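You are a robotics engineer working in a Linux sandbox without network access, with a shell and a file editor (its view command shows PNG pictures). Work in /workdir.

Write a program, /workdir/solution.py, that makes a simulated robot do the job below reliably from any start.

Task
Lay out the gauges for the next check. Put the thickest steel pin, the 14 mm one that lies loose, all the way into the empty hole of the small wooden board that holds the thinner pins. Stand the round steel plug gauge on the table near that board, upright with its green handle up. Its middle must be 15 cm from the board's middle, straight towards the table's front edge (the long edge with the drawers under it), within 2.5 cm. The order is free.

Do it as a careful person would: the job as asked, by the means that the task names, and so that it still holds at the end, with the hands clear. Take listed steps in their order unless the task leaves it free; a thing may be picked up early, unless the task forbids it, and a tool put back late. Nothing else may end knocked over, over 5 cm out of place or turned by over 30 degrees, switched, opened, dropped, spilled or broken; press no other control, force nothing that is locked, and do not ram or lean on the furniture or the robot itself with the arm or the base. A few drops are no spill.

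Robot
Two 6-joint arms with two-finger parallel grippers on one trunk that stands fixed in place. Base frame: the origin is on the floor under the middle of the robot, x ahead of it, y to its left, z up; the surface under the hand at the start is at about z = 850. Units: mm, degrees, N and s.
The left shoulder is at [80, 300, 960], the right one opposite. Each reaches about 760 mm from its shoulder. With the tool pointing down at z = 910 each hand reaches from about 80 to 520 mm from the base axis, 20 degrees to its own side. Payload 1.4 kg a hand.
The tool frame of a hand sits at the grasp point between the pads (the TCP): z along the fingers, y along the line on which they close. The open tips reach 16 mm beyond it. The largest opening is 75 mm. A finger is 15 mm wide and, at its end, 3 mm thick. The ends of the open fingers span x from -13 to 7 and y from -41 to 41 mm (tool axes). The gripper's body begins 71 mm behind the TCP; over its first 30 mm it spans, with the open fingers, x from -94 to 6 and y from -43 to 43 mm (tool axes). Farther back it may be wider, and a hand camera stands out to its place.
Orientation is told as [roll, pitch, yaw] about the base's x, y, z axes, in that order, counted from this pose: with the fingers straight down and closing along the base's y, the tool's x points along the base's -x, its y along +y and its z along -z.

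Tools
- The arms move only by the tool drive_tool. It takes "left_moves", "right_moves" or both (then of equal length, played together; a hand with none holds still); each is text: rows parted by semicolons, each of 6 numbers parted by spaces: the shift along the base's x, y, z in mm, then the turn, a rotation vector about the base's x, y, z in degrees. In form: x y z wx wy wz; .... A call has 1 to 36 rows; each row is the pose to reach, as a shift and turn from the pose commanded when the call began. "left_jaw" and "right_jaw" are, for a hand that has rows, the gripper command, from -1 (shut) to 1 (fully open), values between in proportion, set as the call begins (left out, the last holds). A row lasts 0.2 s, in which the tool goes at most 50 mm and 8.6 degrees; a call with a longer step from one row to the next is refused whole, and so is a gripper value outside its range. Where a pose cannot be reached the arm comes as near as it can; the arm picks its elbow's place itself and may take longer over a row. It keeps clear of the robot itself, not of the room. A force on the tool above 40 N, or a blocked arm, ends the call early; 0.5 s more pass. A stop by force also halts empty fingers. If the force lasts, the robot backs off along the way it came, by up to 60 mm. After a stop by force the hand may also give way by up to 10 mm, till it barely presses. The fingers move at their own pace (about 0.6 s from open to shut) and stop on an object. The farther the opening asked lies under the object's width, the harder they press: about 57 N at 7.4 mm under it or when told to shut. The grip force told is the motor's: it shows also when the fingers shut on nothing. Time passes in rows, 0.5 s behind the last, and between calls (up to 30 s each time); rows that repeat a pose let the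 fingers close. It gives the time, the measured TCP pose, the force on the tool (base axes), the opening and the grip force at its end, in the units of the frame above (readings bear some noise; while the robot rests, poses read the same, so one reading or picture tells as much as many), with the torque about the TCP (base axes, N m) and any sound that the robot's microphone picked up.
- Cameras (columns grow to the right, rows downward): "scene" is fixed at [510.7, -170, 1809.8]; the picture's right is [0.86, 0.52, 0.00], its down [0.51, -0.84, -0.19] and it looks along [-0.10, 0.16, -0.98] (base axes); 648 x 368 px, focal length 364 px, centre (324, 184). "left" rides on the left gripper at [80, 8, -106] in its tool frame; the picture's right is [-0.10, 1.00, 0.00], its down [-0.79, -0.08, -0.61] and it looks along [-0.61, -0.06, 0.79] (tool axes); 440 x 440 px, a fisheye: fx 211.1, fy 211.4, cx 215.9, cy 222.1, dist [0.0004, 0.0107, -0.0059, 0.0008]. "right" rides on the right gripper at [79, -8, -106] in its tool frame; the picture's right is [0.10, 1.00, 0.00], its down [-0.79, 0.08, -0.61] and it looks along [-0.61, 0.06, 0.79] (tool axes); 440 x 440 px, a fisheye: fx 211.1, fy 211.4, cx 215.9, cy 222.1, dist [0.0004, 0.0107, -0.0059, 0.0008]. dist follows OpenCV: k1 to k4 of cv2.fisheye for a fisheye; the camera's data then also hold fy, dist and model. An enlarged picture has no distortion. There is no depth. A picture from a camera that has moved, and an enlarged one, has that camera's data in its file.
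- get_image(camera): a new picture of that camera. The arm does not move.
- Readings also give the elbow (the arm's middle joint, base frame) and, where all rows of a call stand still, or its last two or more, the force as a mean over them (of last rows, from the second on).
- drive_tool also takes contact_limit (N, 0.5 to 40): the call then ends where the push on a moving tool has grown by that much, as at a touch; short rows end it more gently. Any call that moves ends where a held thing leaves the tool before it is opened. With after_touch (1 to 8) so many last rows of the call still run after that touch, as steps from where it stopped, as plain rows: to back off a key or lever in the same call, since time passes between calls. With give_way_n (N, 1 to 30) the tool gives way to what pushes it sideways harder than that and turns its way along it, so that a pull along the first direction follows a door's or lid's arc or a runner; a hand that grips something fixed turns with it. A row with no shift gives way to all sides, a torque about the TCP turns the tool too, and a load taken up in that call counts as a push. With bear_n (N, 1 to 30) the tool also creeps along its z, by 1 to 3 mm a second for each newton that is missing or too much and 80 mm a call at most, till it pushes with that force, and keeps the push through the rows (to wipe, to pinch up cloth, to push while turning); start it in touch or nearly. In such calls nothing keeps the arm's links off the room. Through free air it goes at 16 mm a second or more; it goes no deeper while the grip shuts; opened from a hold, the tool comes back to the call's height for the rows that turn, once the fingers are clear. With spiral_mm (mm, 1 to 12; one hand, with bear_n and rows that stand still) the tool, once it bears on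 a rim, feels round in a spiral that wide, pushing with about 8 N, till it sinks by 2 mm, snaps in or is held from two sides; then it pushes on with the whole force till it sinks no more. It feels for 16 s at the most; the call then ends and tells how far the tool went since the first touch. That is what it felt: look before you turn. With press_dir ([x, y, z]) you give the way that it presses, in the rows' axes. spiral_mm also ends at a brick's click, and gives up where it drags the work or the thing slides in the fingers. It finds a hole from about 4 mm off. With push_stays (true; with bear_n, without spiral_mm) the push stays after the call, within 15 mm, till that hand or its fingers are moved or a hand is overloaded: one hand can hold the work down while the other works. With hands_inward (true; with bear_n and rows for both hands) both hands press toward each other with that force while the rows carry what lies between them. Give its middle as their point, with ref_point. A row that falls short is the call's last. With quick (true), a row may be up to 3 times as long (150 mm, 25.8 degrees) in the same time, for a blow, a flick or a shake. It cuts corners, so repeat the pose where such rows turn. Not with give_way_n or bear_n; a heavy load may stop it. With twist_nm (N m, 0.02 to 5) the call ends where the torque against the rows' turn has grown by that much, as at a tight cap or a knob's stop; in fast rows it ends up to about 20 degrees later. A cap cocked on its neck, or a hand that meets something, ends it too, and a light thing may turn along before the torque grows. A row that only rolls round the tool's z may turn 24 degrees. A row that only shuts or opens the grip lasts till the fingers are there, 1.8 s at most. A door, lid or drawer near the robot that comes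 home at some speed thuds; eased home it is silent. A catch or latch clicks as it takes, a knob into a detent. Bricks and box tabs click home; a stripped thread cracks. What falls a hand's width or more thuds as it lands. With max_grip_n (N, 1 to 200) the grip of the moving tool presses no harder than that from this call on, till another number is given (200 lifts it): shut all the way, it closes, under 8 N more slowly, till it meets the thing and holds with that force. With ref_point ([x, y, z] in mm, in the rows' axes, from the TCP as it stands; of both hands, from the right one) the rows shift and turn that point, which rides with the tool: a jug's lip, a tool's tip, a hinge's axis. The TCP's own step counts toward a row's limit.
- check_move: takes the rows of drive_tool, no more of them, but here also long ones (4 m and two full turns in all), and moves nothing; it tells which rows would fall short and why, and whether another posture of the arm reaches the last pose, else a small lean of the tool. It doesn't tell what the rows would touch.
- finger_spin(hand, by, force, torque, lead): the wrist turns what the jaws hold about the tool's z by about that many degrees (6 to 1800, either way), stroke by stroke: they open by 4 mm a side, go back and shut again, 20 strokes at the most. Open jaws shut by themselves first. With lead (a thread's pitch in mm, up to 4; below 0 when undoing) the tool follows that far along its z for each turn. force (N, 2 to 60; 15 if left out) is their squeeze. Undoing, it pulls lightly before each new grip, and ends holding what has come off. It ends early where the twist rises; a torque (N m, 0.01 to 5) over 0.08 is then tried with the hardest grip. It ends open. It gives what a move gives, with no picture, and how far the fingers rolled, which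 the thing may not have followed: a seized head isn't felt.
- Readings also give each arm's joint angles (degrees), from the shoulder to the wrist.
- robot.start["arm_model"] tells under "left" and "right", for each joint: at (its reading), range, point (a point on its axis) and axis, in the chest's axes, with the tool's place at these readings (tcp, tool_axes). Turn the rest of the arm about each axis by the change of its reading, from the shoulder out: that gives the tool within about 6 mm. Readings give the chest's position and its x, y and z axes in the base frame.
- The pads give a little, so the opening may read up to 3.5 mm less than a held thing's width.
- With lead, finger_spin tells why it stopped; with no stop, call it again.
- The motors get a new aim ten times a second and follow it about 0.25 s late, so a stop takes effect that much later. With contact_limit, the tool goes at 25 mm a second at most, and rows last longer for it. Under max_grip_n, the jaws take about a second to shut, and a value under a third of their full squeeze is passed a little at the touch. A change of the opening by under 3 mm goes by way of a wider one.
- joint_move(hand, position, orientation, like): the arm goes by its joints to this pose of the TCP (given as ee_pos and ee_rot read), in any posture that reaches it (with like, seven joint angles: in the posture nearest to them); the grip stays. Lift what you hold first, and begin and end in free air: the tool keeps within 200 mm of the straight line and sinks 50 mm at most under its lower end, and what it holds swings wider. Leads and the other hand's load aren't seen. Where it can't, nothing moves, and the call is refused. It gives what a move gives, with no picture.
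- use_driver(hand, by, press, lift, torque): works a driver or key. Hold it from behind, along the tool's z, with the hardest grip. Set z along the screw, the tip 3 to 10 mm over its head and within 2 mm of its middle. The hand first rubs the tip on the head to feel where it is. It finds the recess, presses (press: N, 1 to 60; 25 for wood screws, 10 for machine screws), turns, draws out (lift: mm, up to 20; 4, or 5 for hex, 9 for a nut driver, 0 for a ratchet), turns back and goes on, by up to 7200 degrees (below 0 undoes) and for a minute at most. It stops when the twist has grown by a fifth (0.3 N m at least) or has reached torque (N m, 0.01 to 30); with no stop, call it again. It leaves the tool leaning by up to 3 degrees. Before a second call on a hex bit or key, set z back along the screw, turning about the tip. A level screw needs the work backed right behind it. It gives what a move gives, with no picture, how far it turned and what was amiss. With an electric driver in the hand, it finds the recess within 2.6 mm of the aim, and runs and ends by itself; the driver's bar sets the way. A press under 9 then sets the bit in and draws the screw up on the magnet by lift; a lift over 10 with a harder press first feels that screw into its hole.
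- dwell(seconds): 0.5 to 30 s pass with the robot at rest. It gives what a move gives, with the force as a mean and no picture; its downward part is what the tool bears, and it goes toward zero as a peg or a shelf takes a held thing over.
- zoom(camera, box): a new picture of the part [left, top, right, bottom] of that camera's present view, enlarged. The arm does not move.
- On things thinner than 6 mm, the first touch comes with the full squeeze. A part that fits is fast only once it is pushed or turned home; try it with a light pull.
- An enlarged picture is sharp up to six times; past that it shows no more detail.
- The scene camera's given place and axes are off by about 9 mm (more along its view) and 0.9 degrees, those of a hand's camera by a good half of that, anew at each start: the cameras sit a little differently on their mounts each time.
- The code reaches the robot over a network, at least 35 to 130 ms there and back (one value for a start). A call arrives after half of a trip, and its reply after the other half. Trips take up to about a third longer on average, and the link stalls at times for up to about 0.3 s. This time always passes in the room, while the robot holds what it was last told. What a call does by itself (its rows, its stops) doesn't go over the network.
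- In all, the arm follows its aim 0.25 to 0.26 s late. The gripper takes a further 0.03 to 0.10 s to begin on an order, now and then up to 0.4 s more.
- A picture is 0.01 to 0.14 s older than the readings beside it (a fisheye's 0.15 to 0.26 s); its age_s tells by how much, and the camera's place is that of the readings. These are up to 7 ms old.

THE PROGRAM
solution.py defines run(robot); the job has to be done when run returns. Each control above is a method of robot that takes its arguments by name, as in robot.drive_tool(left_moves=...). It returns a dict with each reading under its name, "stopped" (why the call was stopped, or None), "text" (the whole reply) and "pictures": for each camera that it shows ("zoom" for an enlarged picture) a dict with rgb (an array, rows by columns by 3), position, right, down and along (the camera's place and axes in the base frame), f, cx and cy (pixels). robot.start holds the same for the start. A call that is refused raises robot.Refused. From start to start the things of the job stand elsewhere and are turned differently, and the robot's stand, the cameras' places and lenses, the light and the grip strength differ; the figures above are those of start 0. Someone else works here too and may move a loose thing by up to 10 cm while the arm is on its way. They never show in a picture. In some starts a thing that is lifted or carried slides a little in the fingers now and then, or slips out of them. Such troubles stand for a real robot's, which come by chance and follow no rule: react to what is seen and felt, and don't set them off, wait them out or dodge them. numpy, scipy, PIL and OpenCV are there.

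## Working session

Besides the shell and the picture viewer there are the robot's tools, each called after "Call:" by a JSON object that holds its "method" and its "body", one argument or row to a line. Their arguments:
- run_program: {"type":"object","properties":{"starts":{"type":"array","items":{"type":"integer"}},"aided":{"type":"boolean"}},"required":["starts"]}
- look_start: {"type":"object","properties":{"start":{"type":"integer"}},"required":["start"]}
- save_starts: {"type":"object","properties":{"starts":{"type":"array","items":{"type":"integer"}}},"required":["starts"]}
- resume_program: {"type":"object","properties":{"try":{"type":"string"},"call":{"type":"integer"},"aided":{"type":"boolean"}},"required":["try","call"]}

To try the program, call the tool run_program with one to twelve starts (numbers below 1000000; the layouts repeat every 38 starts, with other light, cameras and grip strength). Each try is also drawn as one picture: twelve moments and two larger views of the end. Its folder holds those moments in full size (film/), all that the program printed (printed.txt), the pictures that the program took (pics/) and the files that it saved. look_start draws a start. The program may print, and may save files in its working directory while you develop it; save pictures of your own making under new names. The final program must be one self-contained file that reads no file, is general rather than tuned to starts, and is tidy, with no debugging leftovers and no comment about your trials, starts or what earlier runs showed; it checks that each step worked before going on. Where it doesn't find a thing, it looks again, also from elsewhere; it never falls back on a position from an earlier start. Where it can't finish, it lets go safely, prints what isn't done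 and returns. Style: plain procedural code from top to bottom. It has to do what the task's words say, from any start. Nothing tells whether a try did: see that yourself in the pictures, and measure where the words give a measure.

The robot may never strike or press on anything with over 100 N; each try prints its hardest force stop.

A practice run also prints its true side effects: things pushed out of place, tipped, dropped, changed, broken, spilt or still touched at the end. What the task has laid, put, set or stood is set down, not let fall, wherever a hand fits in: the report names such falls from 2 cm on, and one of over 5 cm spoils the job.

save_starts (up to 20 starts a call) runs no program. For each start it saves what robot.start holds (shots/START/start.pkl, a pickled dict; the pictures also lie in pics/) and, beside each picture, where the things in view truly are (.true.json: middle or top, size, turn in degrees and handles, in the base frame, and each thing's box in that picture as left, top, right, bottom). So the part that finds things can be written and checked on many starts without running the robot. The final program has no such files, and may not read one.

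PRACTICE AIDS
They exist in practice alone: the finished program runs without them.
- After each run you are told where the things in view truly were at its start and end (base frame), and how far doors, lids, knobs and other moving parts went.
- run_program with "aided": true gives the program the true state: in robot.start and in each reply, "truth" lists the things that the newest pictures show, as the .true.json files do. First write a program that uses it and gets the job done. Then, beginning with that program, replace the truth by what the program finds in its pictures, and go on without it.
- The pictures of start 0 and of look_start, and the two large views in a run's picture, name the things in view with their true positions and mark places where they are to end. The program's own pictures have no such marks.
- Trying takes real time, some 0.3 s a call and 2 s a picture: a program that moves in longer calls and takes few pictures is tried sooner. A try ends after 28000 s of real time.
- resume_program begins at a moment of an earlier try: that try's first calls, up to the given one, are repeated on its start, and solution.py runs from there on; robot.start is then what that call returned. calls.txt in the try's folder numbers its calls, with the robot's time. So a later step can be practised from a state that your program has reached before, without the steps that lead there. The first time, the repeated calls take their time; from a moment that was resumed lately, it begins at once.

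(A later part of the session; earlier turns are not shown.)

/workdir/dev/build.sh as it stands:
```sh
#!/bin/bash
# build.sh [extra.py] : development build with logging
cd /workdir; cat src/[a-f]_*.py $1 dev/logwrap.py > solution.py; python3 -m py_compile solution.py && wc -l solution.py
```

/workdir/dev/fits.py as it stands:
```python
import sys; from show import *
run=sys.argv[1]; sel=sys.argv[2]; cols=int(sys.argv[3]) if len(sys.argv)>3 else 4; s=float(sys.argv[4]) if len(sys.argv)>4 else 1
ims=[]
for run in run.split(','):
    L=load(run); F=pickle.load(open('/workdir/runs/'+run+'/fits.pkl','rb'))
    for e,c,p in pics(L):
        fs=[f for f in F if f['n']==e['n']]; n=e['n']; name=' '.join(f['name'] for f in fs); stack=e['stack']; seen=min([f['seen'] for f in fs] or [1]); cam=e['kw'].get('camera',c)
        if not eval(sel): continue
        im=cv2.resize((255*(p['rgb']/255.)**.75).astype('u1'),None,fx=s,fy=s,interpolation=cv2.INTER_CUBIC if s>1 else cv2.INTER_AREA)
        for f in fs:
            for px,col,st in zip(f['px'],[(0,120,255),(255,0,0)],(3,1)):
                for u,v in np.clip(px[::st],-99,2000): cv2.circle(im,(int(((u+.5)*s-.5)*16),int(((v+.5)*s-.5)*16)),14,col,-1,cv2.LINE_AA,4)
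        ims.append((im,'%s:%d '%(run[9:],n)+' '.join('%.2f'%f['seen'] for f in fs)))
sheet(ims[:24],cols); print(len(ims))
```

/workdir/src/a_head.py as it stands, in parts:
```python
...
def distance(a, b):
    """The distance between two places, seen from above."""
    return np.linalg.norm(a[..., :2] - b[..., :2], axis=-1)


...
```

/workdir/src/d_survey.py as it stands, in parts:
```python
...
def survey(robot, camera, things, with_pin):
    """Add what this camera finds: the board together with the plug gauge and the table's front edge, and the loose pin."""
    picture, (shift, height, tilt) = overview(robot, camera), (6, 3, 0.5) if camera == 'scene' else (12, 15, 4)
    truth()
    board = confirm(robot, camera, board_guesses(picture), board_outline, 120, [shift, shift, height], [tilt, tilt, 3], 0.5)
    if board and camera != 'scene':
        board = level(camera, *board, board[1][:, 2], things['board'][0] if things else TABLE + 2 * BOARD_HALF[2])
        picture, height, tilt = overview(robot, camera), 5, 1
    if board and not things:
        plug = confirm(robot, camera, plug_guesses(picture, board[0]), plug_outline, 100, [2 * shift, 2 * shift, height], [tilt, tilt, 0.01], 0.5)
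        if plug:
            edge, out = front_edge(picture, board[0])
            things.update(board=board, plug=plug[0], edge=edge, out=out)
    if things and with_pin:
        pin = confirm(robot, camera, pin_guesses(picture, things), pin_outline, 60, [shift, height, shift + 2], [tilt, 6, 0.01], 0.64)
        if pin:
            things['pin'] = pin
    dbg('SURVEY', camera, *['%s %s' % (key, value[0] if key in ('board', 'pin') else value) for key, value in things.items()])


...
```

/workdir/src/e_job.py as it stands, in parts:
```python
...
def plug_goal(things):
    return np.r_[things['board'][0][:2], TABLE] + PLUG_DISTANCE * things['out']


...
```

```bash
cd /workdir; for s in 17 18 22; do echo == $s; grep "SURVEY\|ROUND\|LAY\|STOP\|REACH\|SOUND\|grip" runs/020_start$s/notes.txt | sed 's/ edge.*out \[[^]]*\]//' | cut -c1-125; done; python3 dev/fits.py 020_start17,020_start18 "cam!='scene' and 'survey' in stack and ('pin' in name or name=='') and n>20" 8 0.55
```

```text
== 17
 20 SURVEY left board [687.43  -8.8  880.  ] plug [ 540.41 -118.94  852.37] pin [485.57 105.09 859.55]
 20 ROUND 14 plug off [   2.9 -104.9    2.4] spot [537.5 -14.  850. ]
 38 SURVEY scene board [668.79 -17.3  878.13] plug [518.59 -17.74 846.87]
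 42 SURVEY scene board [668.79 -17.3  878.13] plug [518.59 -17.74 846.87]
 52 SURVEY left board [668.79 -17.3  878.13] plug [518.59 -17.74 846.87] pin [467.    96.56 856.49]
 52 ROUND 13 plug off [-0.2 -1.8 -3.1] spot [518.6 -17.7 846.9]
 52 grip ('left', array([ 1.  ,  0.03, -0.  ]), 8, 0)
 68 LAY left [480.6 142.7 866.7]
 77 SURVEY scene board [669.37 -17.88 875.8 ] plug [518.59 -17.74 846.88]
 81 SURVEY scene board [669.37 -17.88 875.8 ] plug [518.59 -17.74 846.88]
101 SURVEY right board [669.37 -17.88 875.8 ] plug [518.59 -17.74 846.88]
== 18
 20 SURVEY left board [638.17  27.75 880.  ] plug [ 544.16 -196.22  850.97] pin [442.42 149.32 856.49]
 20 ROUND 14 plug off [  56.  -224.6    1. ] spot [488.2  28.4 850. ]
 38 SURVEY scene board [643.41  10.37 882.99] plug [493.92  16.73 852.44]
 42 SURVEY scene board [643.41  10.37 882.99] plug [493.92  16.73 852.44]
 52 SURVEY left board [643.41  10.37 882.99] plug [493.92  16.73 852.44] pin [448.11 131.65 857.68]
 52 ROUND 13 plug off [0.5 4.4 2.4] spot [493.9  16.7 852.4]
 52 grip ('left', array([ 1.  , -0.01,  0.  ]), 8, 0)
 63 SURVEY scene board [643.41  10.37 883.  ] plug [493.91  16.73 852.43]
 67 SURVEY scene board [643.41  10.37 883.  ] plug [493.91  16.73 852.43]
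 87 SURVEY right board [643.41  10.37 883.  ] plug [493.91  16.73 852.43]
== 22
 22 SURVEY left board [693.26  87.6  880.  ] plug [ 631.98 -156.14  855.01] pin [495.26 203.96 855.45]
 22 ROUND 14 plug off [  88.7 -239.8    5. ] spot [543.3  83.7 850. ]
 40 SURVEY scene board [674.2   85.38 876.02] plug [517.86  81.49 850.75]
 44 SURVEY scene board [674.2   85.38 876.02] plug [517.86  81.49 850.75]
 54 SURVEY left board [674.2   85.38 876.02] plug [517.86  81.49 850.75] pin [474.6  202.2  853.22]
 54 ROUND 13 plug off [-6.3 -4.5  0.8] spot [517.9  81.5 850.8]
 54 grip ('left', array([ 1.  ,  0.02, -0.  ]), 8, 0)
 70 LAY left [453.9 211.7 866.6]
 79 SURVEY scene board [674.24  85.35 875.92] plug [517.81  81.45 850.88]
 83 SURVEY scene board [674.24  85.35 875.92] plug [517.81  81.45 850.88]
 95 SURVEY right board [674.24  85.35 875.92] plug [517.81  81.45 850.88] pin [488.09 208.   853.57]
 95 ROUND 12 plug off [-6.4 -4.6  0.9] spot [517.8  81.5 850.9]
 95 grip ('left', array([ 0.96, -0.27, -0.  ]), 8, 0)
144 LAY right [518.2 -49.9 866.6]
155 SURVEY scene board [674.25  85.35 875.9 ] plug [517.81  81.48 850.93] pin [519.58 -46.31 855.3 ]
155 ROUND 11 plug off [-6.4 -5.8  0.9] spot [517.8  81.5 850.9]
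155 grip ('left', array([ 0.82, -0.57, -0.  ]), 38, 0)
220 SURVEY scene board [670.42  85.57 876.19] plug [517.82  81.48 850.92]
20
```

View /workdir/pics/a.png

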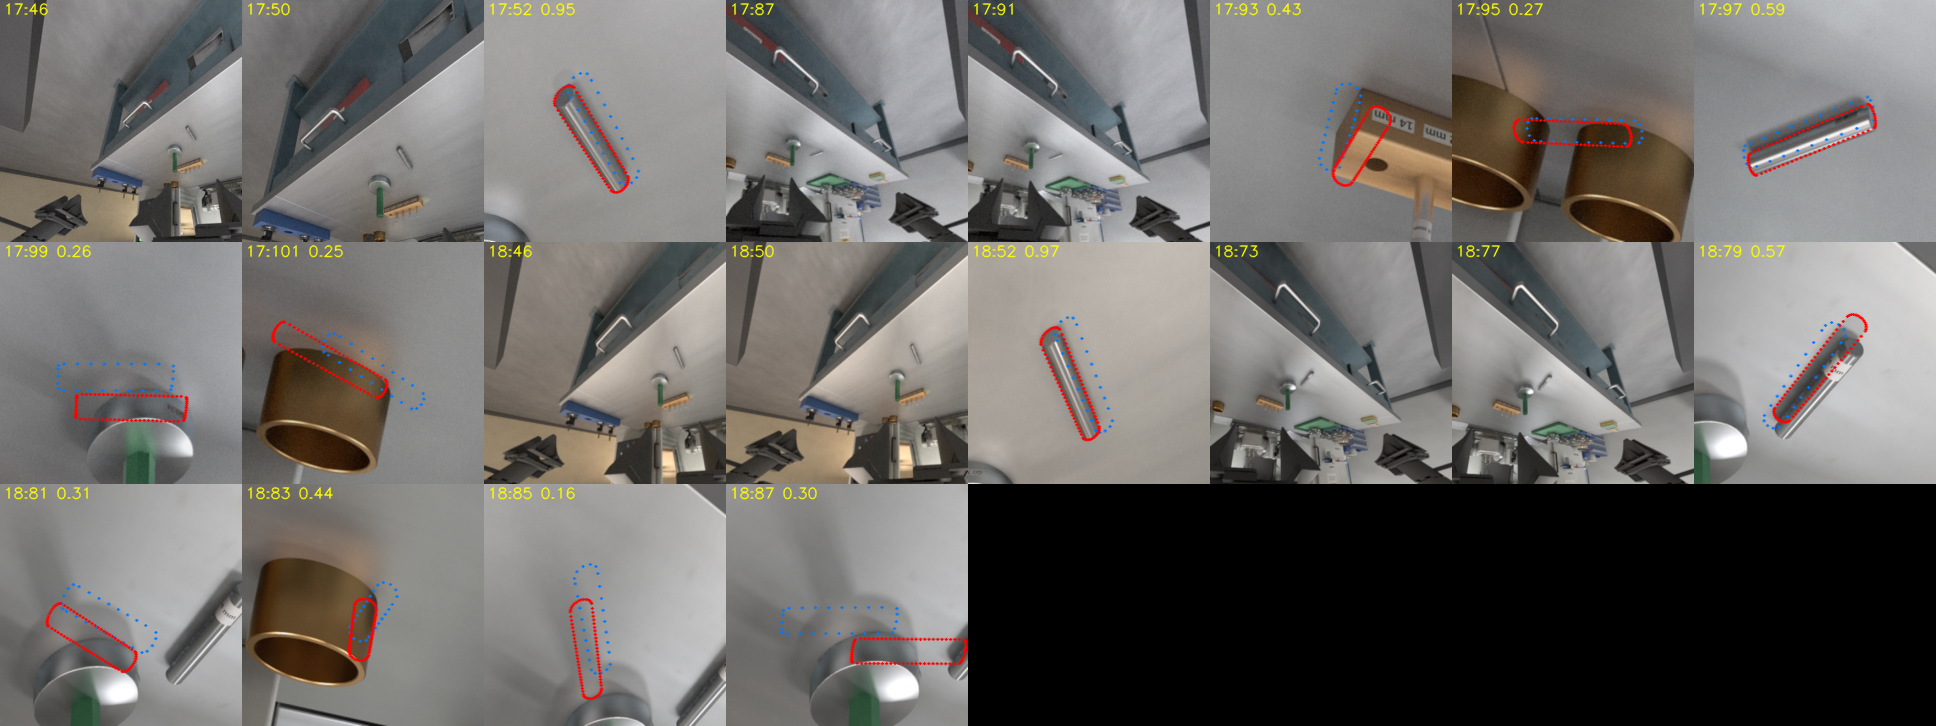

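```bash
cd /workdir; cat > dev/x4.py <<'E'

def experiment(robot):
    g = globals(); count = {'insert': 0, 'pick': 0}
    real_insert, real_plan, real_pick = insert_pin, plan_pin_grip, pick_pin
    def insert(robot, things):
        count['insert'] += 1
        return real_insert(robot, things) if count['insert'] > 1 else None
    def plan(things, hands=None):
        if hands: return real_plan(things, hands)
        if distance(things['plug'], plug_goal(things)) < 30: return None
        if count['insert'] == 1 and count['pick'] == 1: return real_plan(things, ('right',)) or real_plan(things)
        return real_plan(things)
    def pick(*a):
        r = real_pick(*a); count['pick'] += bool(r); return r
    g.update(insert_pin=insert, plan_pin_grip=plan, pick_pin=pick)
    _main(robot)
_main = run
E
sed -i 's/\[tilt, 6, 0.01\], 0.64)/[tilt, 6, 0.01], 0.62)/' src/d_survey.py; dev/build.sh dev/x4.py
```

```text
1010 solution.py
```

Call:
{"method": "run_program", "body": {
  "starts": [19,20,23],
  "aided": true
}}

```text
start 19: the program ran to its end; ended at 407 s after 214 calls; force stops 0; side effects: none; picture: runs/021_start19/film.png
truly, at the start (base frame, mm): pin gauge middle [385.0, 150.0, 857.0], turned -90.0 degrees; 14 mm hole top [580.0, -34.0, 858.0], turned -90.0 degrees; plug gauge middle [486.0, -129.0, 912.0], turned 136.0 degrees; loading table top [640.0, 271.0, 850.0], turned -90.0 degrees; tool holder rack middle [435.0, -505.0, 881.0], turned 0.0 degrees; tool holder middle [470.0, -505.0, 945.0], turned -90.0 degrees; tool holder middle [540.0, -505.0, 949.0], turned -90.0 degrees; pin gauge middle [580.0, 94.0, 893.0], turned -90.0 degrees; right table drawer middle [432.0, -60.0, 726.0], slid to 0.0 (shut 0.0, open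 320.0); pin gauge middle [580.0, 62.0, 893.0], turned -90.0 degrees; pin gauge middle [580.0, 30.0, 893.0], turned -90.0 degrees; pin gauge block middle [580.0, 30.0, 865.0], turned -90.0 degrees; left table drawer middle [432.0, 590.0, 726.0], slid to 0.0 (shut 0.0, open 320.0); pin gauge middle [580.0, -2.0, 893.0], turned -90.0 degrees; bronze sleeve middle [775.0, -350.0, 877.0], turned -70.0 degrees; bronze sleeve middle [780.0, -260.0, 877.0], turned -90.0 degrees
truly, at the end (base frame, mm): pin gauge middle [573.0, -35.0, 893.0], turned -143.0 degrees; 14 mm hole top [572.0, -35.0, 858.0], turned -93.0 degrees; plug gauge middle [423.0, 28.0, 912.0], turned 154.0 degrees; loading table top [640.0, 271.0, 850.0], turned -90.0 degrees; tool holder middle [330.0, -505.0, 937.0], turned -90.0 degrees; tool holder middle [470.0, -505.0, 945.0], turned -90.0 degrees; tool holder rack middle [435.0, -505.0, 881.0], turned 0.0 degrees; tool holder middle [540.0, -505.0, 949.0], turned -90.0 degrees; pin gauge middle [579.0, 93.0, 893.0], turned -93.0 degrees; left table drawer middle [432.0, 590.0, 726.0], slid to 0.0 (shut 0.0, open 320.0)
truly, parts that move: right table drawer slides from 0 (shut) to 320 (open) mm: 0 at the start, 0 to 0 on the way, 0 at the end; left table drawer slides from 0 (shut) to 320 (open) mm: 0 at the start, 0 to 0 on the way, 0 at the end

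start 20: the program ran to its end; ended at 469 s after 350 calls; force stops 0; side effects: none; picture: runs/021_start20/film.png
truly, at the start (base frame, mm): pin gauge middle [385.0, 100.0, 857.0], turned -90.0 degrees; 14 mm hole top [580.0, -84.0, 858.0], turned -90.0 degrees; plug gauge middle [404.0, -199.0, 912.0], turned 47.0 degrees; loading table top [640.0, 221.0, 850.0], turned -90.0 degrees; right table drawer middle [432.0, -110.0, 726.0], slid to 0.0 (shut 0.0, open 320.0); tool holder rack middle [435.0, -555.0, 881.0], turned 0.0 degrees; tool holder middle [330.0, -555.0, 937.0], turned -90.0 degrees; tool holder middle [470.0, -555.0, 945.0], turned -90.0 degrees; left table drawer middle [432.0, 540.0, 726.0], slid to 0.0 (shut 0.0, open 320.0); tool holder middle [540.0, -555.0, 949.0], turned -90.0 degrees; pin gauge middle [580.0, -52.0, 893.0], turned -90.0 degrees; pin gauge middle [580.0, 44.0, 893.0], turned -90.0 degrees; pin gauge middle [580.0, -20.0, 893.0], turned -90.0 degrees; pin gauge block middle [580.0, -20.0, 865.0], turned -90.0 degrees; pin gauge middle [580.0, 12.0, 893.0], turned -90.0 degrees; bronze sleeve middle [780.0, -310.0, 877.0], turned -90.0 degrees
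truly, at the end (base frame, mm): pin gauge middle [110.0, -122.0, 53.0], turned -34.0 degrees; 14 mm hole top [580.0, -84.0, 858.0], turned -90.0 degrees; plug gauge middle [431.0, -19.0, 912.0], turned 58.0 degrees; loading table top [640.0, 221.0, 850.0], turned -90.0 degrees; pin gauge middle [580.0, -52.0, 893.0], turned -90.0 degrees; pin gauge middle [580.0, -20.0, 893.0], turned -90.0 degrees; pin gauge middle [580.0, 12.0, 893.0], turned -90.0 degrees; pin gauge block middle [580.0, -20.0, 865.0], turned -90.0 degrees; pin gauge middle [580.0, 44.0, 893.0], turned -90.0 degrees; left table drawer middle [432.0, 540.0, 726.0], slid to 0.0 (shut 0.0, open 320.0); right table drawer middle [432.0, -110.0, 726.0], slid to -0.0 (shut 0.0, open 320.0); sponge middle [380.0, 750.0, 866.0]; tool holder middle [330.0, -555.0, 937.0], turned -90.0 degrees
truly, parts that move: right table drawer slides from 0 (shut) to 320 (open) mm: 0 at the start, 0 to 0 on the way, -0 at the end; left table drawer slides from 0 (shut) to 320 (open) mm: 0 at the start, 0 to 0 on the way, 0 at the end
Not done: the 14 mm pin is not all the way in its hole.

start 23: the program ran to its end; ended at 425 s after 231 calls; force stops 0; side effects: none; picture: runs/021_start23/film.png
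truly, at the start (base frame, mm): pin gauge middle [485.0, 150.0, 857.0], turned -90.0 degrees; 14 mm hole top [680.0, -34.0, 858.0], turned -90.0 degrees; plug gauge middle [518.0, -44.0, 912.0], turned -179.0 degrees; loading table top [740.0, 271.0, 850.0], turned -90.0 degrees; tool holder middle [430.0, -505.0, 937.0], turned -90.0 degrees; tool holder rack middle [535.0, -505.0, 881.0], turned 0.0 degrees; tool holder middle [570.0, -505.0, 945.0], turned -90.0 degrees; right table drawer middle [532.0, -60.0, 726.0], slid to 0.0 (shut 0.0, open 320.0); tool holder middle [640.0, -505.0, 949.0], turned -90.0 degrees; pin gauge middle [680.0, 94.0, 893.0], turned -90.0 degrees; left table drawer middle [532.0, 590.0, 726.0], slid to 0.0 (shut 0.0, open 320.0); pin gauge middle [680.0, 62.0, 893.0], turned -90.0 degrees; pin gauge middle [680.0, 30.0, 893.0], turned -90.0 degrees; pin gauge block middle [680.0, 30.0, 865.0], turned -90.0 degrees; pin gauge middle [680.0, -2.0, 893.0], turned -90.0 degrees
truly, at the end (base frame, mm): pin gauge middle [538.0, -83.0, 857.0], turned 117.0 degrees; 14 mm hole top [680.0, -34.0, 858.0], turned -90.0 degrees; plug gauge middle [529.0, 25.0, 912.0], turned -168.0 degrees; loading table top [740.0, 271.0, 850.0], turned -90.0 degrees; tool holder middle [430.0, -505.0, 937.0], turned -90.0 degrees; tool holder rack middle [535.0, -505.0, 881.0], turned 0.0 degrees; tool holder middle [570.0, -505.0, 945.0], turned -90.0 degrees; tool holder middle [640.0, -505.0, 949.0], turned -90.0 degrees
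truly, parts that move: right table drawer slides from 0 (shut) to 320 (open) mm: 0 at the start, 0 to 0 on the way, 0 at the end; left table drawer slides from 0 (shut) to 320 (open) mm: 0 at the start, 0 to 0 on the way, 0 at the end
Not done: the 14 mm pin is not all the way in its hole.
```

```bash
cd /workdir; python3 dev/digest.py "021*"
```

```text
== 021_start19 calibra: 92-95 confirm:board 86-95 confirm:plug 84-91 confirm:pin 86-99 move_pl:plug 77-82 pick_pi:pin 66-96 hand_ov:pin_top 49-83 see_boa:board 71-93 see_pin:pin 77-77 see_pin:pin_top 73-82
    R10[ 56 -160  -0] R28[ 37 -274  -1] R46[ -4 -239  -1 ] grip('left',([1.,0.01,0.]),8,0) o58 o27 o2 !!75 LAY right [432.8 -47.2 866.6] R86[ -4 -238  -1] grip('right',([0.89,-0.45,-0.]),15,0) !!98 LAY right [436.9 -71.6 867. ] R108[ -3 -239  -0] grip('left',([0.87,0.49,-0.]),8,-20) o56 !!131 LAY left [408.1  14.4 869.7] R141[ -4 -237  -1 ] grip('left',([0.75,-0.67,-0.]),8,0) o63 o32 o2 t-47,-18,66 t4,1,14 t3,2,1 t-7,2,-3 t-8,2,-13 t-8,2,-24 t-1,0,-22 R197[  0 -236  -1 ] END 21.97 [-3.2 -3.1  0.8] held [22.  -0.6  8.9]
== 021_start20 calibra: 95-96 confirm:board 39-95 confirm:plug 2-76 confirm:pin 1-97 move_pl:plug 78-88 pick_pi:pin 70-95 hand_ov:pin_top 72-80
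    R11[ -31 -180  3] R29[ -5 -242  3] grip('left',([1.,0.,-0.]),8,0) o67 o16 o2 !!58 LAY right [428.4 -61.5 866.6] R69[ -5 -242  3] grip('right',([0.86,-0.51,-0.]),8,0) !!81 LAY right [398.8 -59.4 866.7] R91[ -5 -242  3] grip('left',([0.82,0.57,-0.]),8,-10) !!104 SOUND heard: thud, thud !!104 STOPPED stopped in row 26 (left hand): the held thing left the tool; the commanded pose is !!105 SOUND heard: thud R161[ -5 -242  2] !!172 STOPPED stopped in row 15 (right hand): the held thing left the tool; the commanded pose is R228[ -1 -234   2] gripNone R282[ -1 -233  2] END None [-3.6  1.9  2.6] held [22.  -0.6  8.9]
== 021_start23 calibra: 90-94 confirm:board 90-93 confirm:plug 7-83 confirm:pin 93-99 move_pl:plug 77-88 pick_pi:pin 48-98 hand_ov:pin_top 76-87
    R10[-13 -72 -0] R29[ 56 -256  -0] !!40 STOPPED stopped in row 15 (right hand): the held thing left the tool; the commanded pose is R47[ 13 -241  -0] R65[ -4 -239  -0] grip('left',([1.,-0.,-0.]),8,0) R83[ -4 -239  -0] grip('left',([1.,0.02,-0.]),8,0) o56 o26 o3 o1 !!115 LAY right [511.6 -31.7 866.6] !!117 SOUND heard: thud, thud !!117 STOPPED stopped in row 8 (right hand): the held thing left the tool; the commanded pose is R127[ -4 -239  -0] grip('right',([0.89,-0.46,-0.]),22,20) !!139 LAY right [508.1 -86.9 871.7] R149[ -4 -239  -0] grip('right',([0.9,0.45,-0.]),22,0) R158[ -4 -239  -0] grip('right',([0.9,0.45,-0.]),22,0) R173[ -4 -239  -0] grip('right',([0.9,0.45,-0.]),22,0) !!185 LAY right [481.5 -86.  867.1] !!186 STOPPED stopped in row 2 (right hand): the held thing left the tool; the commanded pose is R194[ -3 -239  -0] grip('right',([0.89,0.46,-0.]),22,0) R203[ -4 -239  -0] grip('right',([0.89,0.46,-0.]),22,0) R214[ -4 -239  -0] END None [-2.5 -3.9 -1.2] held [22.  -0.6  8.9]
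```

```bash
cd /workdir; ls; wc -l src/*.py; cat src/a_head.py src/b_arm.py
```

```text
__pycache__
dev
pics
runs
shots
solution.py
src
src_v1
start0
summ.py
   75 src/a_head.py
  157 src/b_arm.py
  156 src/c_fit.py
  140 src/d_survey.py
  259 src/e_job.py
  149 src/f_insert.py
  936 total
"""Lay out the gauges: the plug gauge goes in front of the board, the loose 14 mm pin into the board's empty hole.

Things are found by fitting their outlines to the pictures. The right hand carries the plug gauge. The left hand
picks the pin up and passes it to the right hand, which can reach the hole with the pin upright.
Lengths are in mm and forces in N. A pose is a place and a matrix whose columns are the axes.
"""
import cv2
import numpy as np
from scipy.spatial.transform import Rotation

TABLE = 850.0
PLUG_DISTANCE, PLUG_SLACK = 150.0, 12.0
WORK_AREA = 380.0  # the radius round the board in which the pin is looked for
PIN_RADIUS, PIN_HALF, PIN_WEIGHT = 7.0, 35.0, 0.83
DISC_RADIUS, DISC_HEIGHT, HANDLE_RADIUS, PLUG_HEIGHT, PLUG_WEIGHT = 37.0, 23.0, 10.7, 125.0, 9.5
BOARD_HALF, BOARD_ROUNDING = np.array([25.0, 85.0, 15.0]), 1.5
HOLE, HOLE_RADIUS, HOLE_DEPTH = np.array([0.0, -64.0, 0.0]), 7.1, 22.0

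UP = np.array([0.0, 0.0, 1.0])
TOOL_DOWN = np.diag([-1.0, 1.0, -1.0])
JOINTS = [0, 1, 3, 4, 5, 6]
MARGINS = np.radians([3, 3, 35, 3, 3, 3])  # kept from the joints' ends; a straight elbow is hard to steer
STIFFNESS = np.array([80.0, 80.0, 80.0, 10.0, 10.0, 10.0])  # N m per radian
STICTION = np.radians([0.18, 0.5, 0.5, 0.35, 0.18, 0.18])
WRIST = 180.0  # from the TCP back to the wrist
HOLE_PITCH = 65.0  # degrees between straight down and the fingers that hold the pin upright
FAINT = 1.5  # grey levels per pixel at which an edge begins to count
GRID = np.stack(np.meshgrid(np.arange(220, 860, 2.0), np.arange(-460, 520, 2.0), indexing='ij'), -1)

STATE = {}


# Geometry

def unit(vectors):
    return vectors / np.linalg.norm(vectors, axis=-1, keepdims=True)


def distance(a, b):
    """The distance between two places, seen from above."""
    return np.linalg.norm(a[..., :2] - b[..., :2], axis=-1)


def rotation(vector):
    return cv2.Rodrigues(np.asarray(vector, float))[0]


def turn_between(start, end):
    return Rotation.from_matrix(end @ start.T).as_rotvec()


def align(start, end):
    """The least rotation that takes one direction to another."""
    axis = np.cross(start, end)
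    sine = np.linalg.norm(axis)
    return rotation(axis * np.arctan2(sine, start @ end) / max(sine, 1e-9))


def upright(yaw):
    return rotation(np.radians(yaw) * UP)


def lying(yaw):
    """The axes of a pin on the table: z along it, y up."""
    return upright(yaw)[:, [1, 2, 0]]


def attitude(pitch, yaw):
    """The tool's axes with the fingers raised by pitch from straight down, towards yaw."""
    return Rotation.from_euler('yz', [-pitch, yaw], degrees=True).as_matrix() @ TOOL_DOWN


def heading(direction):
    return np.degrees(np.arctan2(direction[1], direction[0]))


# The arms

def read_pose(hand):
    axes = Rotation.from_euler('xyz', STATE[hand + '_ee_rot'], degrees=True).as_matrix() @ TOOL_DOWN
    return np.array(STATE[hand + '_ee_pos'], float), axes


def tool_pose(hand):
    """The tool's pose: the reading, corrected by what the hand's camera has shown."""
    (place, axes), (shift, turn) = read_pose(hand), STATE[hand + ' error']
    return place + axes @ shift, axes @ turn


def as_read(hand, place, axes):
    shift, turn = STATE[hand + ' error']
    return place - axes @ turn.T @ shift, axes @ turn.T


def level(hand, place, axes, up, known):
    """Correct the hand's pose so that a thing it sees stands level at its known height or place; gives the thing's pose."""
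    (now, now_axes), (read, read_axes) = tool_pose(hand), read_pose(hand)
    wrist, turn = now - WRIST * now_axes[:, 2], align(up, UP)
    now, place = wrist + turn @ (now - wrist), wrist + turn @ (place - wrist)
    shift = known - place if np.ndim(known) else (known - place[2]) * UP
    STATE[hand + ' error'] = read_axes.T @ (now + shift - read), read_axes.T @ turn @ now_axes
    dbg('level', hand, STATE[hand + ' error'][0], np.degrees(turn_between(np.eye(3), STATE[hand + ' error'][1])))
    return place + shift, turn @ axes


def bearing(hand, place):
    return heading(place - STATE['arm_model'][hand]['point'][0])


def forward(hand, joints):
    """The tool's pose and the Jacobian at these joint angles."""
    model = STATE['arm_model'][hand]
    axes, shift = np.array(STATE['chest axes'], float).T, np.array(STATE['chest position'], float)
    lines = []
    for angle, index in zip(joints, JOINTS):
        axis, point = unit(np.array(model['axis'][index])), np.array(model['point'][index])
        lines.append((axes @ axis, axes @ point + shift))
        turn = rotation(axis * (angle - np.radians(model['at'][index])))
        shift = shift + axes @ (point - turn @ point)
        axes = axes @ turn
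    place = axes @ np.array(model['tcp']) + shift
    directions, points = np.array(lines).transpose(1, 0, 2)
    return place, axes @ np.array(model['tool_axes']).T, np.vstack([np.cross(directions, place - points).T, directions.T])


def inverse(hand, place, axes, joints, margins=MARGINS):
    """The joint angles nearest to a pose, and by how much they miss it."""
    low, high = np.radians(np.array(STATE['arm_model'][hand]['range'])[JOINTS]).T
    low, high, weight = low + margins, high - margins, np.array([1, 1, 1, 200, 200, 200.0])
    joints = np.clip(joints, low, high)
    for _ in range(60):
        now, now_axes, jacobian = forward(hand, joints)
        miss, scaled = weight * np.r_[place - now, turn_between(now_axes, axes)], weight[:, None] * jacobian
        scaled[:, np.where(miss @ scaled < 0, joints <= low, joints >= high)] = 0
        step = np.linalg.solve(scaled.T @ scaled + (100 * np.linalg.norm(miss) + 1) * np.eye(6), miss @ scaled)
        joints = np.clip(joints + step, low, high)
        if np.abs(step).max() < 1e-4:
            break
    return joints, np.linalg.norm(miss)


def joints_now(hand):
    return inverse(hand, *read_pose(hand), np.radians(np.array(STATE[hand + '_joint angles'])[JOINTS]), 0)[0]


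def reachable(hand, *poses):
    joints = np.radians(STATE['arm_model'][hand]['at'])[JOINTS]
    joints[0] = np.radians(bearing(hand, poses[0][0]))
    for pose in poses:
        joints, miss = inverse(hand, *as_read(hand, *pose), joints)
        if miss > 1:
            return False
    return True


def leading(hand, joints, load, lead):
    """The pose to command so that the soft arm comes to rest at these joint angles under this load."""
    _, axes, jacobian = forward(hand, joints)
    levers = jacobian[2] + np.cross(jacobian[3:].T, axes @ STATE[hand + ' error'][0])[:, 2]
    return forward(hand, joints + 0.001 * levers * load / STIFFNESS + lead)[:2]


def send(robot, hand, rows, **options):
    options[hand + '_moves'] = '; '.join(' '.join('%.2f' % value for value in row) for row in rows)
    try:
        STATE.update(robot.drive_tool(**options))
    except robot.Refused:
        dbg('REFUSED')
        return False
    return not STATE['stopped'] and 'out of reach' not in STATE['text']


def move(robot, hand, path, speed=25.0, wiggle=0.0, **options):
    """Go through stations (place, axes) or (place, axes, load) at about speed mm a row; False if it was stopped.

    A load is the weight that the hand bears from there on. Below zero the hand presses down instead.
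    """
    lead, joints = STATE[hand + ' lead'], STATE[hand + ' aim'] if STATE[hand + ' load'] < 0 else joints_now(hand)
    stations = [forward(hand, joints)[:2] + (STATE[hand + ' load'],)]
    for place, axes, *load in path:
        stations.append(as_read(hand, place, axes) + (load[0] if load else stations[-1][2],))
    spans = [max(np.linalg.norm((b[0] - a[0]) * [1, 1, 1.6]) / speed + abs(b[2] - a[2]) / 2.5,
                 np.linalg.norm(turn_between(a[1], b[1])) / np.radians(min(5.5, speed / 2)), 1e-3)
             for a, b in zip(stations, stations[1:])]
    marks = np.r_[0, np.cumsum(spans)]
    share = np.linspace(0, 1, int(max(marks[-1] * 1.25, 3)) + 2)[1:]
    aims = [leading(hand, joints, stations[0][2], lead)]
    for row, mark in enumerate(marks[-1] * np.minimum(0.6 * share + 0.2 * (1 - np.cos(np.pi * share)), 1)):
        leg = np.searchsorted(marks, mark) - 1
        part = (mark - marks[leg]) / spans[leg]
        (a, a_axes, a_load), (b, b_axes, b_load) = stations[leg:leg + 2]
        following = inverse(hand, a + part * (b - a), rotation(part * turn_between(a_axes, b_axes)) @ a_axes, joints)[0]
        lead, joints = np.clip(lead + 8 * (following - joints), -STICTION, STICTION), following
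        sway = np.eye(6)[4] * np.radians(wiggle) * (1, 1, -1, -1)[row % 4] * (row < len(share) - 2)
        (last, last_axes), (place, axes) = aims[-1], leading(hand, joints, a_load + part * (b_load - a_load), lead + sway)
        turn = turn_between(last_axes, axes)
        pieces = int(max(np.linalg.norm(place - last) / 48, np.linalg.norm(turn) / np.radians(8.2))) + 1
        aims += [(last + k * (place - last), rotation(k * turn) @ last_axes) for k in np.arange(1, pieces + 1) / pieces]
    for first in range(0, len(aims) - 1, 36):
        origin, origin_axes = aims[first]
        rows = [np.r_[place - origin, np.degrees(turn_between(origin_axes, axes))] for place, axes in aims[first + 1:first + 37]]
        if not send(robot, hand, rows, **options):
            STATE[hand + ' load'], STATE[hand + ' lead'] = 0.0, np.zeros(6)
            return False
    STATE[hand + ' load'], STATE[hand + ' aim'] = stations[-1][2], joints
    STATE[hand + ' lead'] = lead if stations[-1][2] < 0 else np.clip(lead + joints - joints_now(hand), -STICTION, STICTION)
    dbg('move', hand, path[-1][0], 'miss', path[-1][0] - tool_pose(hand)[0], np.degrees(turn_between(tool_pose(hand)[1], path[-1][1])))
    return True


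def jaws(hand, opening):
    return {hand + '_jaw': min(opening / 37.5 - 1, 1.0)}


def set_jaws(robot, hand, opening):
    send(robot, hand, np.zeros((1, 6)), **jaws(hand, opening))
    dbg('jaws', hand, STATE[hand + '_finger_gap'])


def holds(hand, width):
    return abs(STATE[hand + '_finger_gap'] - (width - 1)) < 3


def park(robot, hand, place=(300, 370, 1090), pitch=35, yaw=15):
    """Lift the hand over everything on the table and take it to its own side."""
    side = 1 if hand == 'left' else -1
    now, axes = tool_pose(hand)
    goal = np.array(place) * [1.0, side, 1]
    if np.linalg.norm(goal - now) > 60:
        above = now + max(1050 - now[2], 0) * UP - 30 * upright(bearing(hand, now))[:, 0]
        move(robot, hand, [(above, axes, 0.0), (goal, attitude(pitch, side * yaw))])
```

```bash
cd /workdir; cat src/e_job.py
```

```text
# Keeping clear

def plug_clearance(points, things):
    radial, height = distance(points, things['plug']), points[..., 2] - TABLE
    return np.minimum(np.maximum(radial - DISC_RADIUS, height - DISC_HEIGHT), np.maximum(radial - HANDLE_RADIUS, height - PLUG_HEIGHT))


def board_clearance(points, things):
    """How far each point is from the board and the row of pins in it."""
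    across, along, height = np.moveaxis((points - things['board'][0]) @ things['board'][1], -1, 0)
    return np.minimum(np.max([abs(across) - BOARD_HALF[0], abs(along) - BOARD_HALF[1], height], 0),
                      np.max([abs(across) - PIN_RADIUS, abs(along) + HOLE[1] - PIN_RADIUS, height - 2 * PIN_HALF + HOLE_DEPTH], 0))


def pin_clearance(points, things):
    """How far each point is from the loose pin, seen from above."""
    if 'pin' not in things:
        return np.full(points.shape[:-1], np.inf)
    place, axes = things['pin']
    along = np.clip((points - place) @ axes[:, 2], -PIN_HALF, PIN_HALF)
    return distance(points, place + along[..., None] * axes[:, 2]) - PIN_RADIUS


def edge_clearance(points, things):
    return (things['edge'] - points) @ things['out']


def clearance(points, things):
    return np.minimum(plug_clearance(points, things), board_clearance(points, things))


def hull(opening):
    """Points that fill the fingers, the gripper's body and the camera, in the tool's frame."""
    fingers = [(x, side * (opening / 2 + y), 16 - back) for side in (-1, 1) for back in range(0, 76, 15)
               for x in np.linspace(6, -5 - 0.84 * back, 4) for y in (0, 2 + back ** 2 / 220)]
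    body = np.mgrid[-94:6:6j, -43:43:5j, -190:-71:7j].reshape(3, -1).T
    camera = np.mgrid[25:95:4j, -23:23:3j, -121:-91:3j].reshape(3, -1).T
    return np.vstack([fingers, body, camera])


def swept(path, opening):
    """The points that the hand passes along a path of poses."""
    points = hull(opening)
    poses = path[:1] + [(a + part * (b - a), rotation(part * turn_between(a_axes, b_axes)) @ a_axes)
                        for (a, a_axes), (b, b_axes) in zip(path, path[1:]) for part in np.arange(1, 12) / 11]
    return np.vstack([place + points @ axes.T for place, axes in poses])


def room(path, opening, things):
    return clearance(swept(path, opening), things).min()


# The plug gauge

def plug_goal(things):
    return np.r_[things['board'][0][:2], TABLE] + PLUG_DISTANCE * things['out']


def plug_route(things, goal):
    """A turning point that takes the disc round the board and the pin, without a long detour."""
    start = things['plug']
    turns = (start + goal) / 2 + np.mgrid[-150:151:15, -150:151:15, 0:1].reshape(3, -1).T
    parts = np.linspace(0, 1, 15)[:, None, None]
    points = np.vstack([start + parts * (turns - start), goal + parts * (turns - goal)])
    gaps = np.min([gap(points, things) for gap in (board_clearance, pin_clearance, edge_clearance)], 0) - DISC_RADIUS
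    crowding = np.mean(np.maximum(45 - gaps, 0) ** 2, 0)
    return turns[np.argmin(distance(turns, start) + distance(turns, goal) + crowding)]


def plug_grip(place, rise=0.0):
    return place + (PLUG_HEIGHT - 23 + rise) * UP, attitude(52, bearing('right', place))


def move_plug(robot, things, goal):
    """Take the plug gauge by its handle and set it down at the goal."""
    plug, turn = things['plug'], plug_route(things, goal)
    for back, rise, shift, tilt in ((75, 80, 20, 5), (38, 28, 5, 1.5), (0, 0, 4, 1)):
        place, axes = plug_grip(plug, rise)
        if not move(robot, 'right', [(place - back * upright(bearing('right', plug))[:, 0], axes)], 25 if rise > 50 else 12, **jaws('right', 75)):
            return
        picture = look(robot, 'right', [plug, plug + PLUG_HEIGHT * UP], 35 + 2 * shift)
        place, axes, seen = fit(picture, plug_outline, plug, np.eye(3), [shift] * 3, [tilt, tilt, 0.01])
        if seen < 0.55 or np.linalg.norm(place - plug) > 4 * shift:
            break
        plug = level('right', place, axes, axes[:, 2], TABLE)[0]
    else:
        set_jaws(robot, 'right', 0)
        if holds('right', 2 * HANDLE_RADIUS):
            offset = (plug - things['plug']) * [1, 1, 0]
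            turn, goal = turn + offset, goal + offset
            # One call from lifting to setting down: at rest under this weight the arm counts as blocked.
            if not move(robot, 'right', [plug_grip(plug, 5) + (PLUG_WEIGHT,), plug_grip(plug, 22), plug_grip(turn, 22),
                                         plug_grip(goal, 22), plug_grip(goal), plug_grip(goal) + (0.0,)], 26) and holds('right', 2 * HANDLE_RADIUS):
                move(robot, 'right', [plug_grip(np.r_[tool_pose('right')[0][:2], TABLE], -10)], 10)
        set_jaws(robot, 'right', 75)
    place, axes = tool_pose('right')
    move(robot, 'right', [(place - 60 * axes[:, 2], axes, 0.0)], 15)


# Picking the pin up

def pin_grip(pin, direction, pitch, roll, rise=0.0):
    """The tool's pose that takes a lying pin near one end, with the fingertips on the table; direction points to the free end."""
    axes = rotation(np.radians(roll) * direction) @ attitude(pitch, heading(direction))
    depth = 16 - (PIN_RADIUS - 5 * np.sin(np.radians(pitch))) / np.cos(np.radians(pitch))
    return pin - 24 * direction - depth * axes[:, 2] + rise * UP, axes


def plan_pin_grip(things, hands=('left', 'right')):
    """The hand, direction, pitch and roll of the plainest grip that is in reach and clear of the other things."""
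    pin, axes = things['pin']
    leans = sorted(((pitch, roll) for pitch in (8, 15, 22, 30, 38) for roll in (0, -10, 10, -20, 20)), key=lambda lean: lean[0] + 1.5 * abs(lean[1]))
    for hand in hands:
        ends = sorted((axes[:, 2], -axes[:, 2]), key=lambda direction: -direction @ upright(bearing(hand, pin))[:, 0])
        for pitch, roll in leans:
            for direction in ends:
                path = [pin_grip(pin, direction, pitch, roll, rise) for rise in (-10, 80)]
                outward = path[0][0] + 10 * upright(bearing(hand, pin))[:, 0], path[0][1]
                if room(path, 34, things) > 5 and reachable(hand, *path, outward):
                    return hand, direction, pitch, roll
    return None


def in_tool(hand, place, axes):
    now, now_axes = tool_pose(hand)
    return (place - now) @ now_axes, now_axes.T @ axes


def from_tool(hand, held):
    now, now_axes = tool_pose(hand)
    return now + now_axes @ held[0], now_axes @ held[1]


def pick_pin(robot, things, hand, direction, pitch, roll):
    """Lift the pin a little off the table; gives its pose in the tool's frame, z towards its free end, or None."""
    pin, axes = things['pin'][0], lying(heading(direction))
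    place, tool_axes = pin_grip(pin, direction, pitch, roll)
    if not move(robot, hand, [(place - 60 * upright(bearing(hand, pin))[:, 0] + 170 * UP, tool_axes)], **jaws(hand, 34)):
        return None
    for rise, shift, turn in ((80, 18, 4), (28, 4, 2), (0, 3, 1)):
        place, tool_axes = pin_grip(pin, axes[:, 2], pitch, roll, rise)
        if not move(robot, hand, [(place, tool_axes)] + [(place, tool_axes, -1.5)] * (rise == 0), 20 if rise > 50 else 8):
            return None
        picture = look(robot, hand, [pin - PIN_HALF * axes[:, 2], pin + PIN_HALF * axes[:, 2]], 14 + 2 * shift)
        place, axes, seen = fit(picture, pin_outline, pin, axes, [shift, shift * 0.6, shift], [turn, turn * 1.5, 0.01])
        if seen < 0.55 or np.linalg.norm(place - pin) > 4 * shift:
            return None
        pin, axes = level(hand, place, axes, unit(UP - axes[2, 2] * axes[:, 2]), TABLE + PIN_RADIUS) if rise else (place, axes)
        axes = lying(heading(axes[:, 2]))
    place, held_axes = in_tool(hand, pin, axes)
    held = place * [1, 0, 1], align(held_axes[:, 2], unit(held_axes[:, 2] * [1, 0, 1])) @ held_axes
    set_jaws(robot, hand, 0)
    place, axes = tool_pose(hand)
    if holds(hand, 2 * PIN_RADIUS) and move(robot, hand, [(place + 35 * UP, axes, PIN_WEIGHT)], 10) and holds(hand, 2 * PIN_RADIUS):
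        return held
    set_jaws(robot, hand, 34)
    return None


def holding(held, axes, end, direction):
    """The tool's pose, near these axes, that has the held pin reach from that end in that direction."""
    axes = align(axes @ held[1][:, 2], direction) @ axes
    return end - axes @ (held[0] - PIN_HALF * held[1][:, 2]), axes


def plan_laying(things, hand, held):
    """The tool's pose that lays the held pin on a free spot from which the left hand can take it, or None."""
    spots = plug_goal(things) + np.mgrid[-75:46:30, -150:181:30, 0:1].reshape(3, -1).T
    free = np.minimum(clearance(spots, things), edge_clearance(spots, things))
    for spot in spots[np.argsort(-np.minimum(free, 90) + 0.05 * distance(spots, tool_pose(hand)[0]))]:
        for yaw in bearing(hand, spot) + np.array([0, 40, -40, 80, -80, 120, -120]):
            pin = spot + PIN_RADIUS * UP, lying(yaw)
            place, axes = holding(held, attitude(0, yaw), pin[0] - PIN_HALF * pin[1][:, 2], pin[1][:, 2])
            place = place + max(TABLE - swept([(place, axes)], 14)[:, 2].min(), 0) * UP
            path = [(place, axes), (place + 60 * UP, axes)]
            if room(path, 34, things) > 20 and reachable(hand, *path) and plan_pin_grip({**things, 'pin': pin}, ('left',)):
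                return place, axes
    return None


def lay_pin(robot, things, hand, held):
    """Put the held pin back on the table."""
    park(robot, 'right' if hand == 'left' else 'left')
    pose = plan_laying(things, hand, held)
    dbg('LAY', hand, pose and pose[0])
    if pose:
        (now, now_axes), (place, axes) = tool_pose(hand), pose
        move(robot, hand, [(now + max(1060 - now[2], 0) * UP, now_axes), (np.r_[place[:2], 1040], axes), (place + 30 * UP, axes)], 20)
        move(robot, hand, [(place - 12 * UP, axes, 0.0)], 5)
        set_jaws(robot, hand, 34)
        move(robot, hand, [(place + 70 * UP, axes)], 10)


# Passing the pin to the right hand

def grip_for_hole():
    """The pose in the right tool's frame of a pin that is held near its top, ready for the hole."""
    axes = attitude(HOLE_PITCH, 0).T
    return np.array([0, 0, 3.0]) - 24 * axes[:, 2], axes


def plan_meeting(things, held):
    """The right tool's pose and the left hand's way to it: as low as may be, over a free part of the table."""
    now, now_axes = tool_pose('left')
    spots = np.mgrid[400:521:40, -120:161:40, 1030:1181:30].reshape(3, -1).T.astype(float)
    below = spots * [1, 1, 0] + TABLE * UP
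    risk = np.maximum(70 - clearance(below, things), 0) + np.maximum(110 - edge_clearance(below, things), 0)
    for spot in spots[np.argsort(spots[:, 2] + 2 * risk + 0.1 * distance(spots, now))]:
        yaw = bearing('right', spot)
        left_axes = attitude(80, yaw - 90)
        direction = left_axes @ held[1][:, 2]
        right = spot, align(UP, direction) @ attitude(HOLE_PITCH, yaw)
        end = spot + right[1] @ grip_for_hole()[0] - PIN_HALF * direction
        meet, wait = (holding(held, left_axes, end + rise * direction, direction) for rise in (15, -55))
        way = [(now, now_axes), (np.r_[now[:2] - 30 * upright(bearing('left', now))[:2, 0], 1010], now_axes),
               (wait[0] - 90 * left_axes[:, 2], left_axes), wait]
        if (room(way[1:] + [meet], 34, things) > 25 and room([right], 40, things) > 25
                and reachable('left', *way[2:], meet) and reachable('right', right, (spot + 15 * UP, right[1]))):
            return right, way[1:]
    return None


def hand_over(robot, things, held):
    """Bring the pin's free end up between the right hand's fingers, under its camera; True once that hand alone has it."""
    plan = plan_meeting(things, held)
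    if not plan or not move(robot, 'left', plan[1][:2]) or not move(robot, 'right', [plan[0]], **jaws('right', 40)):
        return False
    middle, axes = from_tool('right', grip_for_hole())
    direction, end = axes[:, 2], middle - PIN_HALF * axes[:, 2]
    frame = [end + 85 * direction, end - 45 * direction]
    background = look(robot, 'right', frame, 15)
    for below, shift, turn in [(55, 14, 4), (25, 4, 2), (0, 3, 1.5)] + [(0, 2, 1)] * 4:
        pose = holding(held, plan[1][-1][1], end - below * direction, direction)
        move(robot, 'left', [pose], 20 if below > 50 else 8)
        if not holds('left', 2 * PIN_RADIUS):
            return False
        picture = look(robot, 'right', frame, 15)
        place, axes, seen = fit(picture, pin_top_outline, *from_tool('left', held), [shift] * 3, [turn, turn, 0.01], background)
        truth()
        if seen < 0.5:
            return False
        held = in_tool('left', place, axes)
        dbg('offset', (place - middle) @ from_tool('right', grip_for_hole())[1], np.degrees(np.cross(axes[:, 2], direction)))
        if np.linalg.norm(place - middle) < 2.5:
            break
    if np.linalg.norm(place - middle) > 7:
        return False
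    set_jaws(robot, 'right', 0)
    if not holds('right', 2 * PIN_RADIUS):
        set_jaws(robot, 'right', 40)
        return False
    set_jaws(robot, 'left', 34)
    STATE['left load'], STATE['right load'] = 0.0, PIN_WEIGHT
    place, axes = tool_pose('left')
    move(robot, 'left', [(place - 100 * axes[:, 2], axes)], 15)
    park(robot, 'left')
    return holds('right', 2 * PIN_RADIUS)
```

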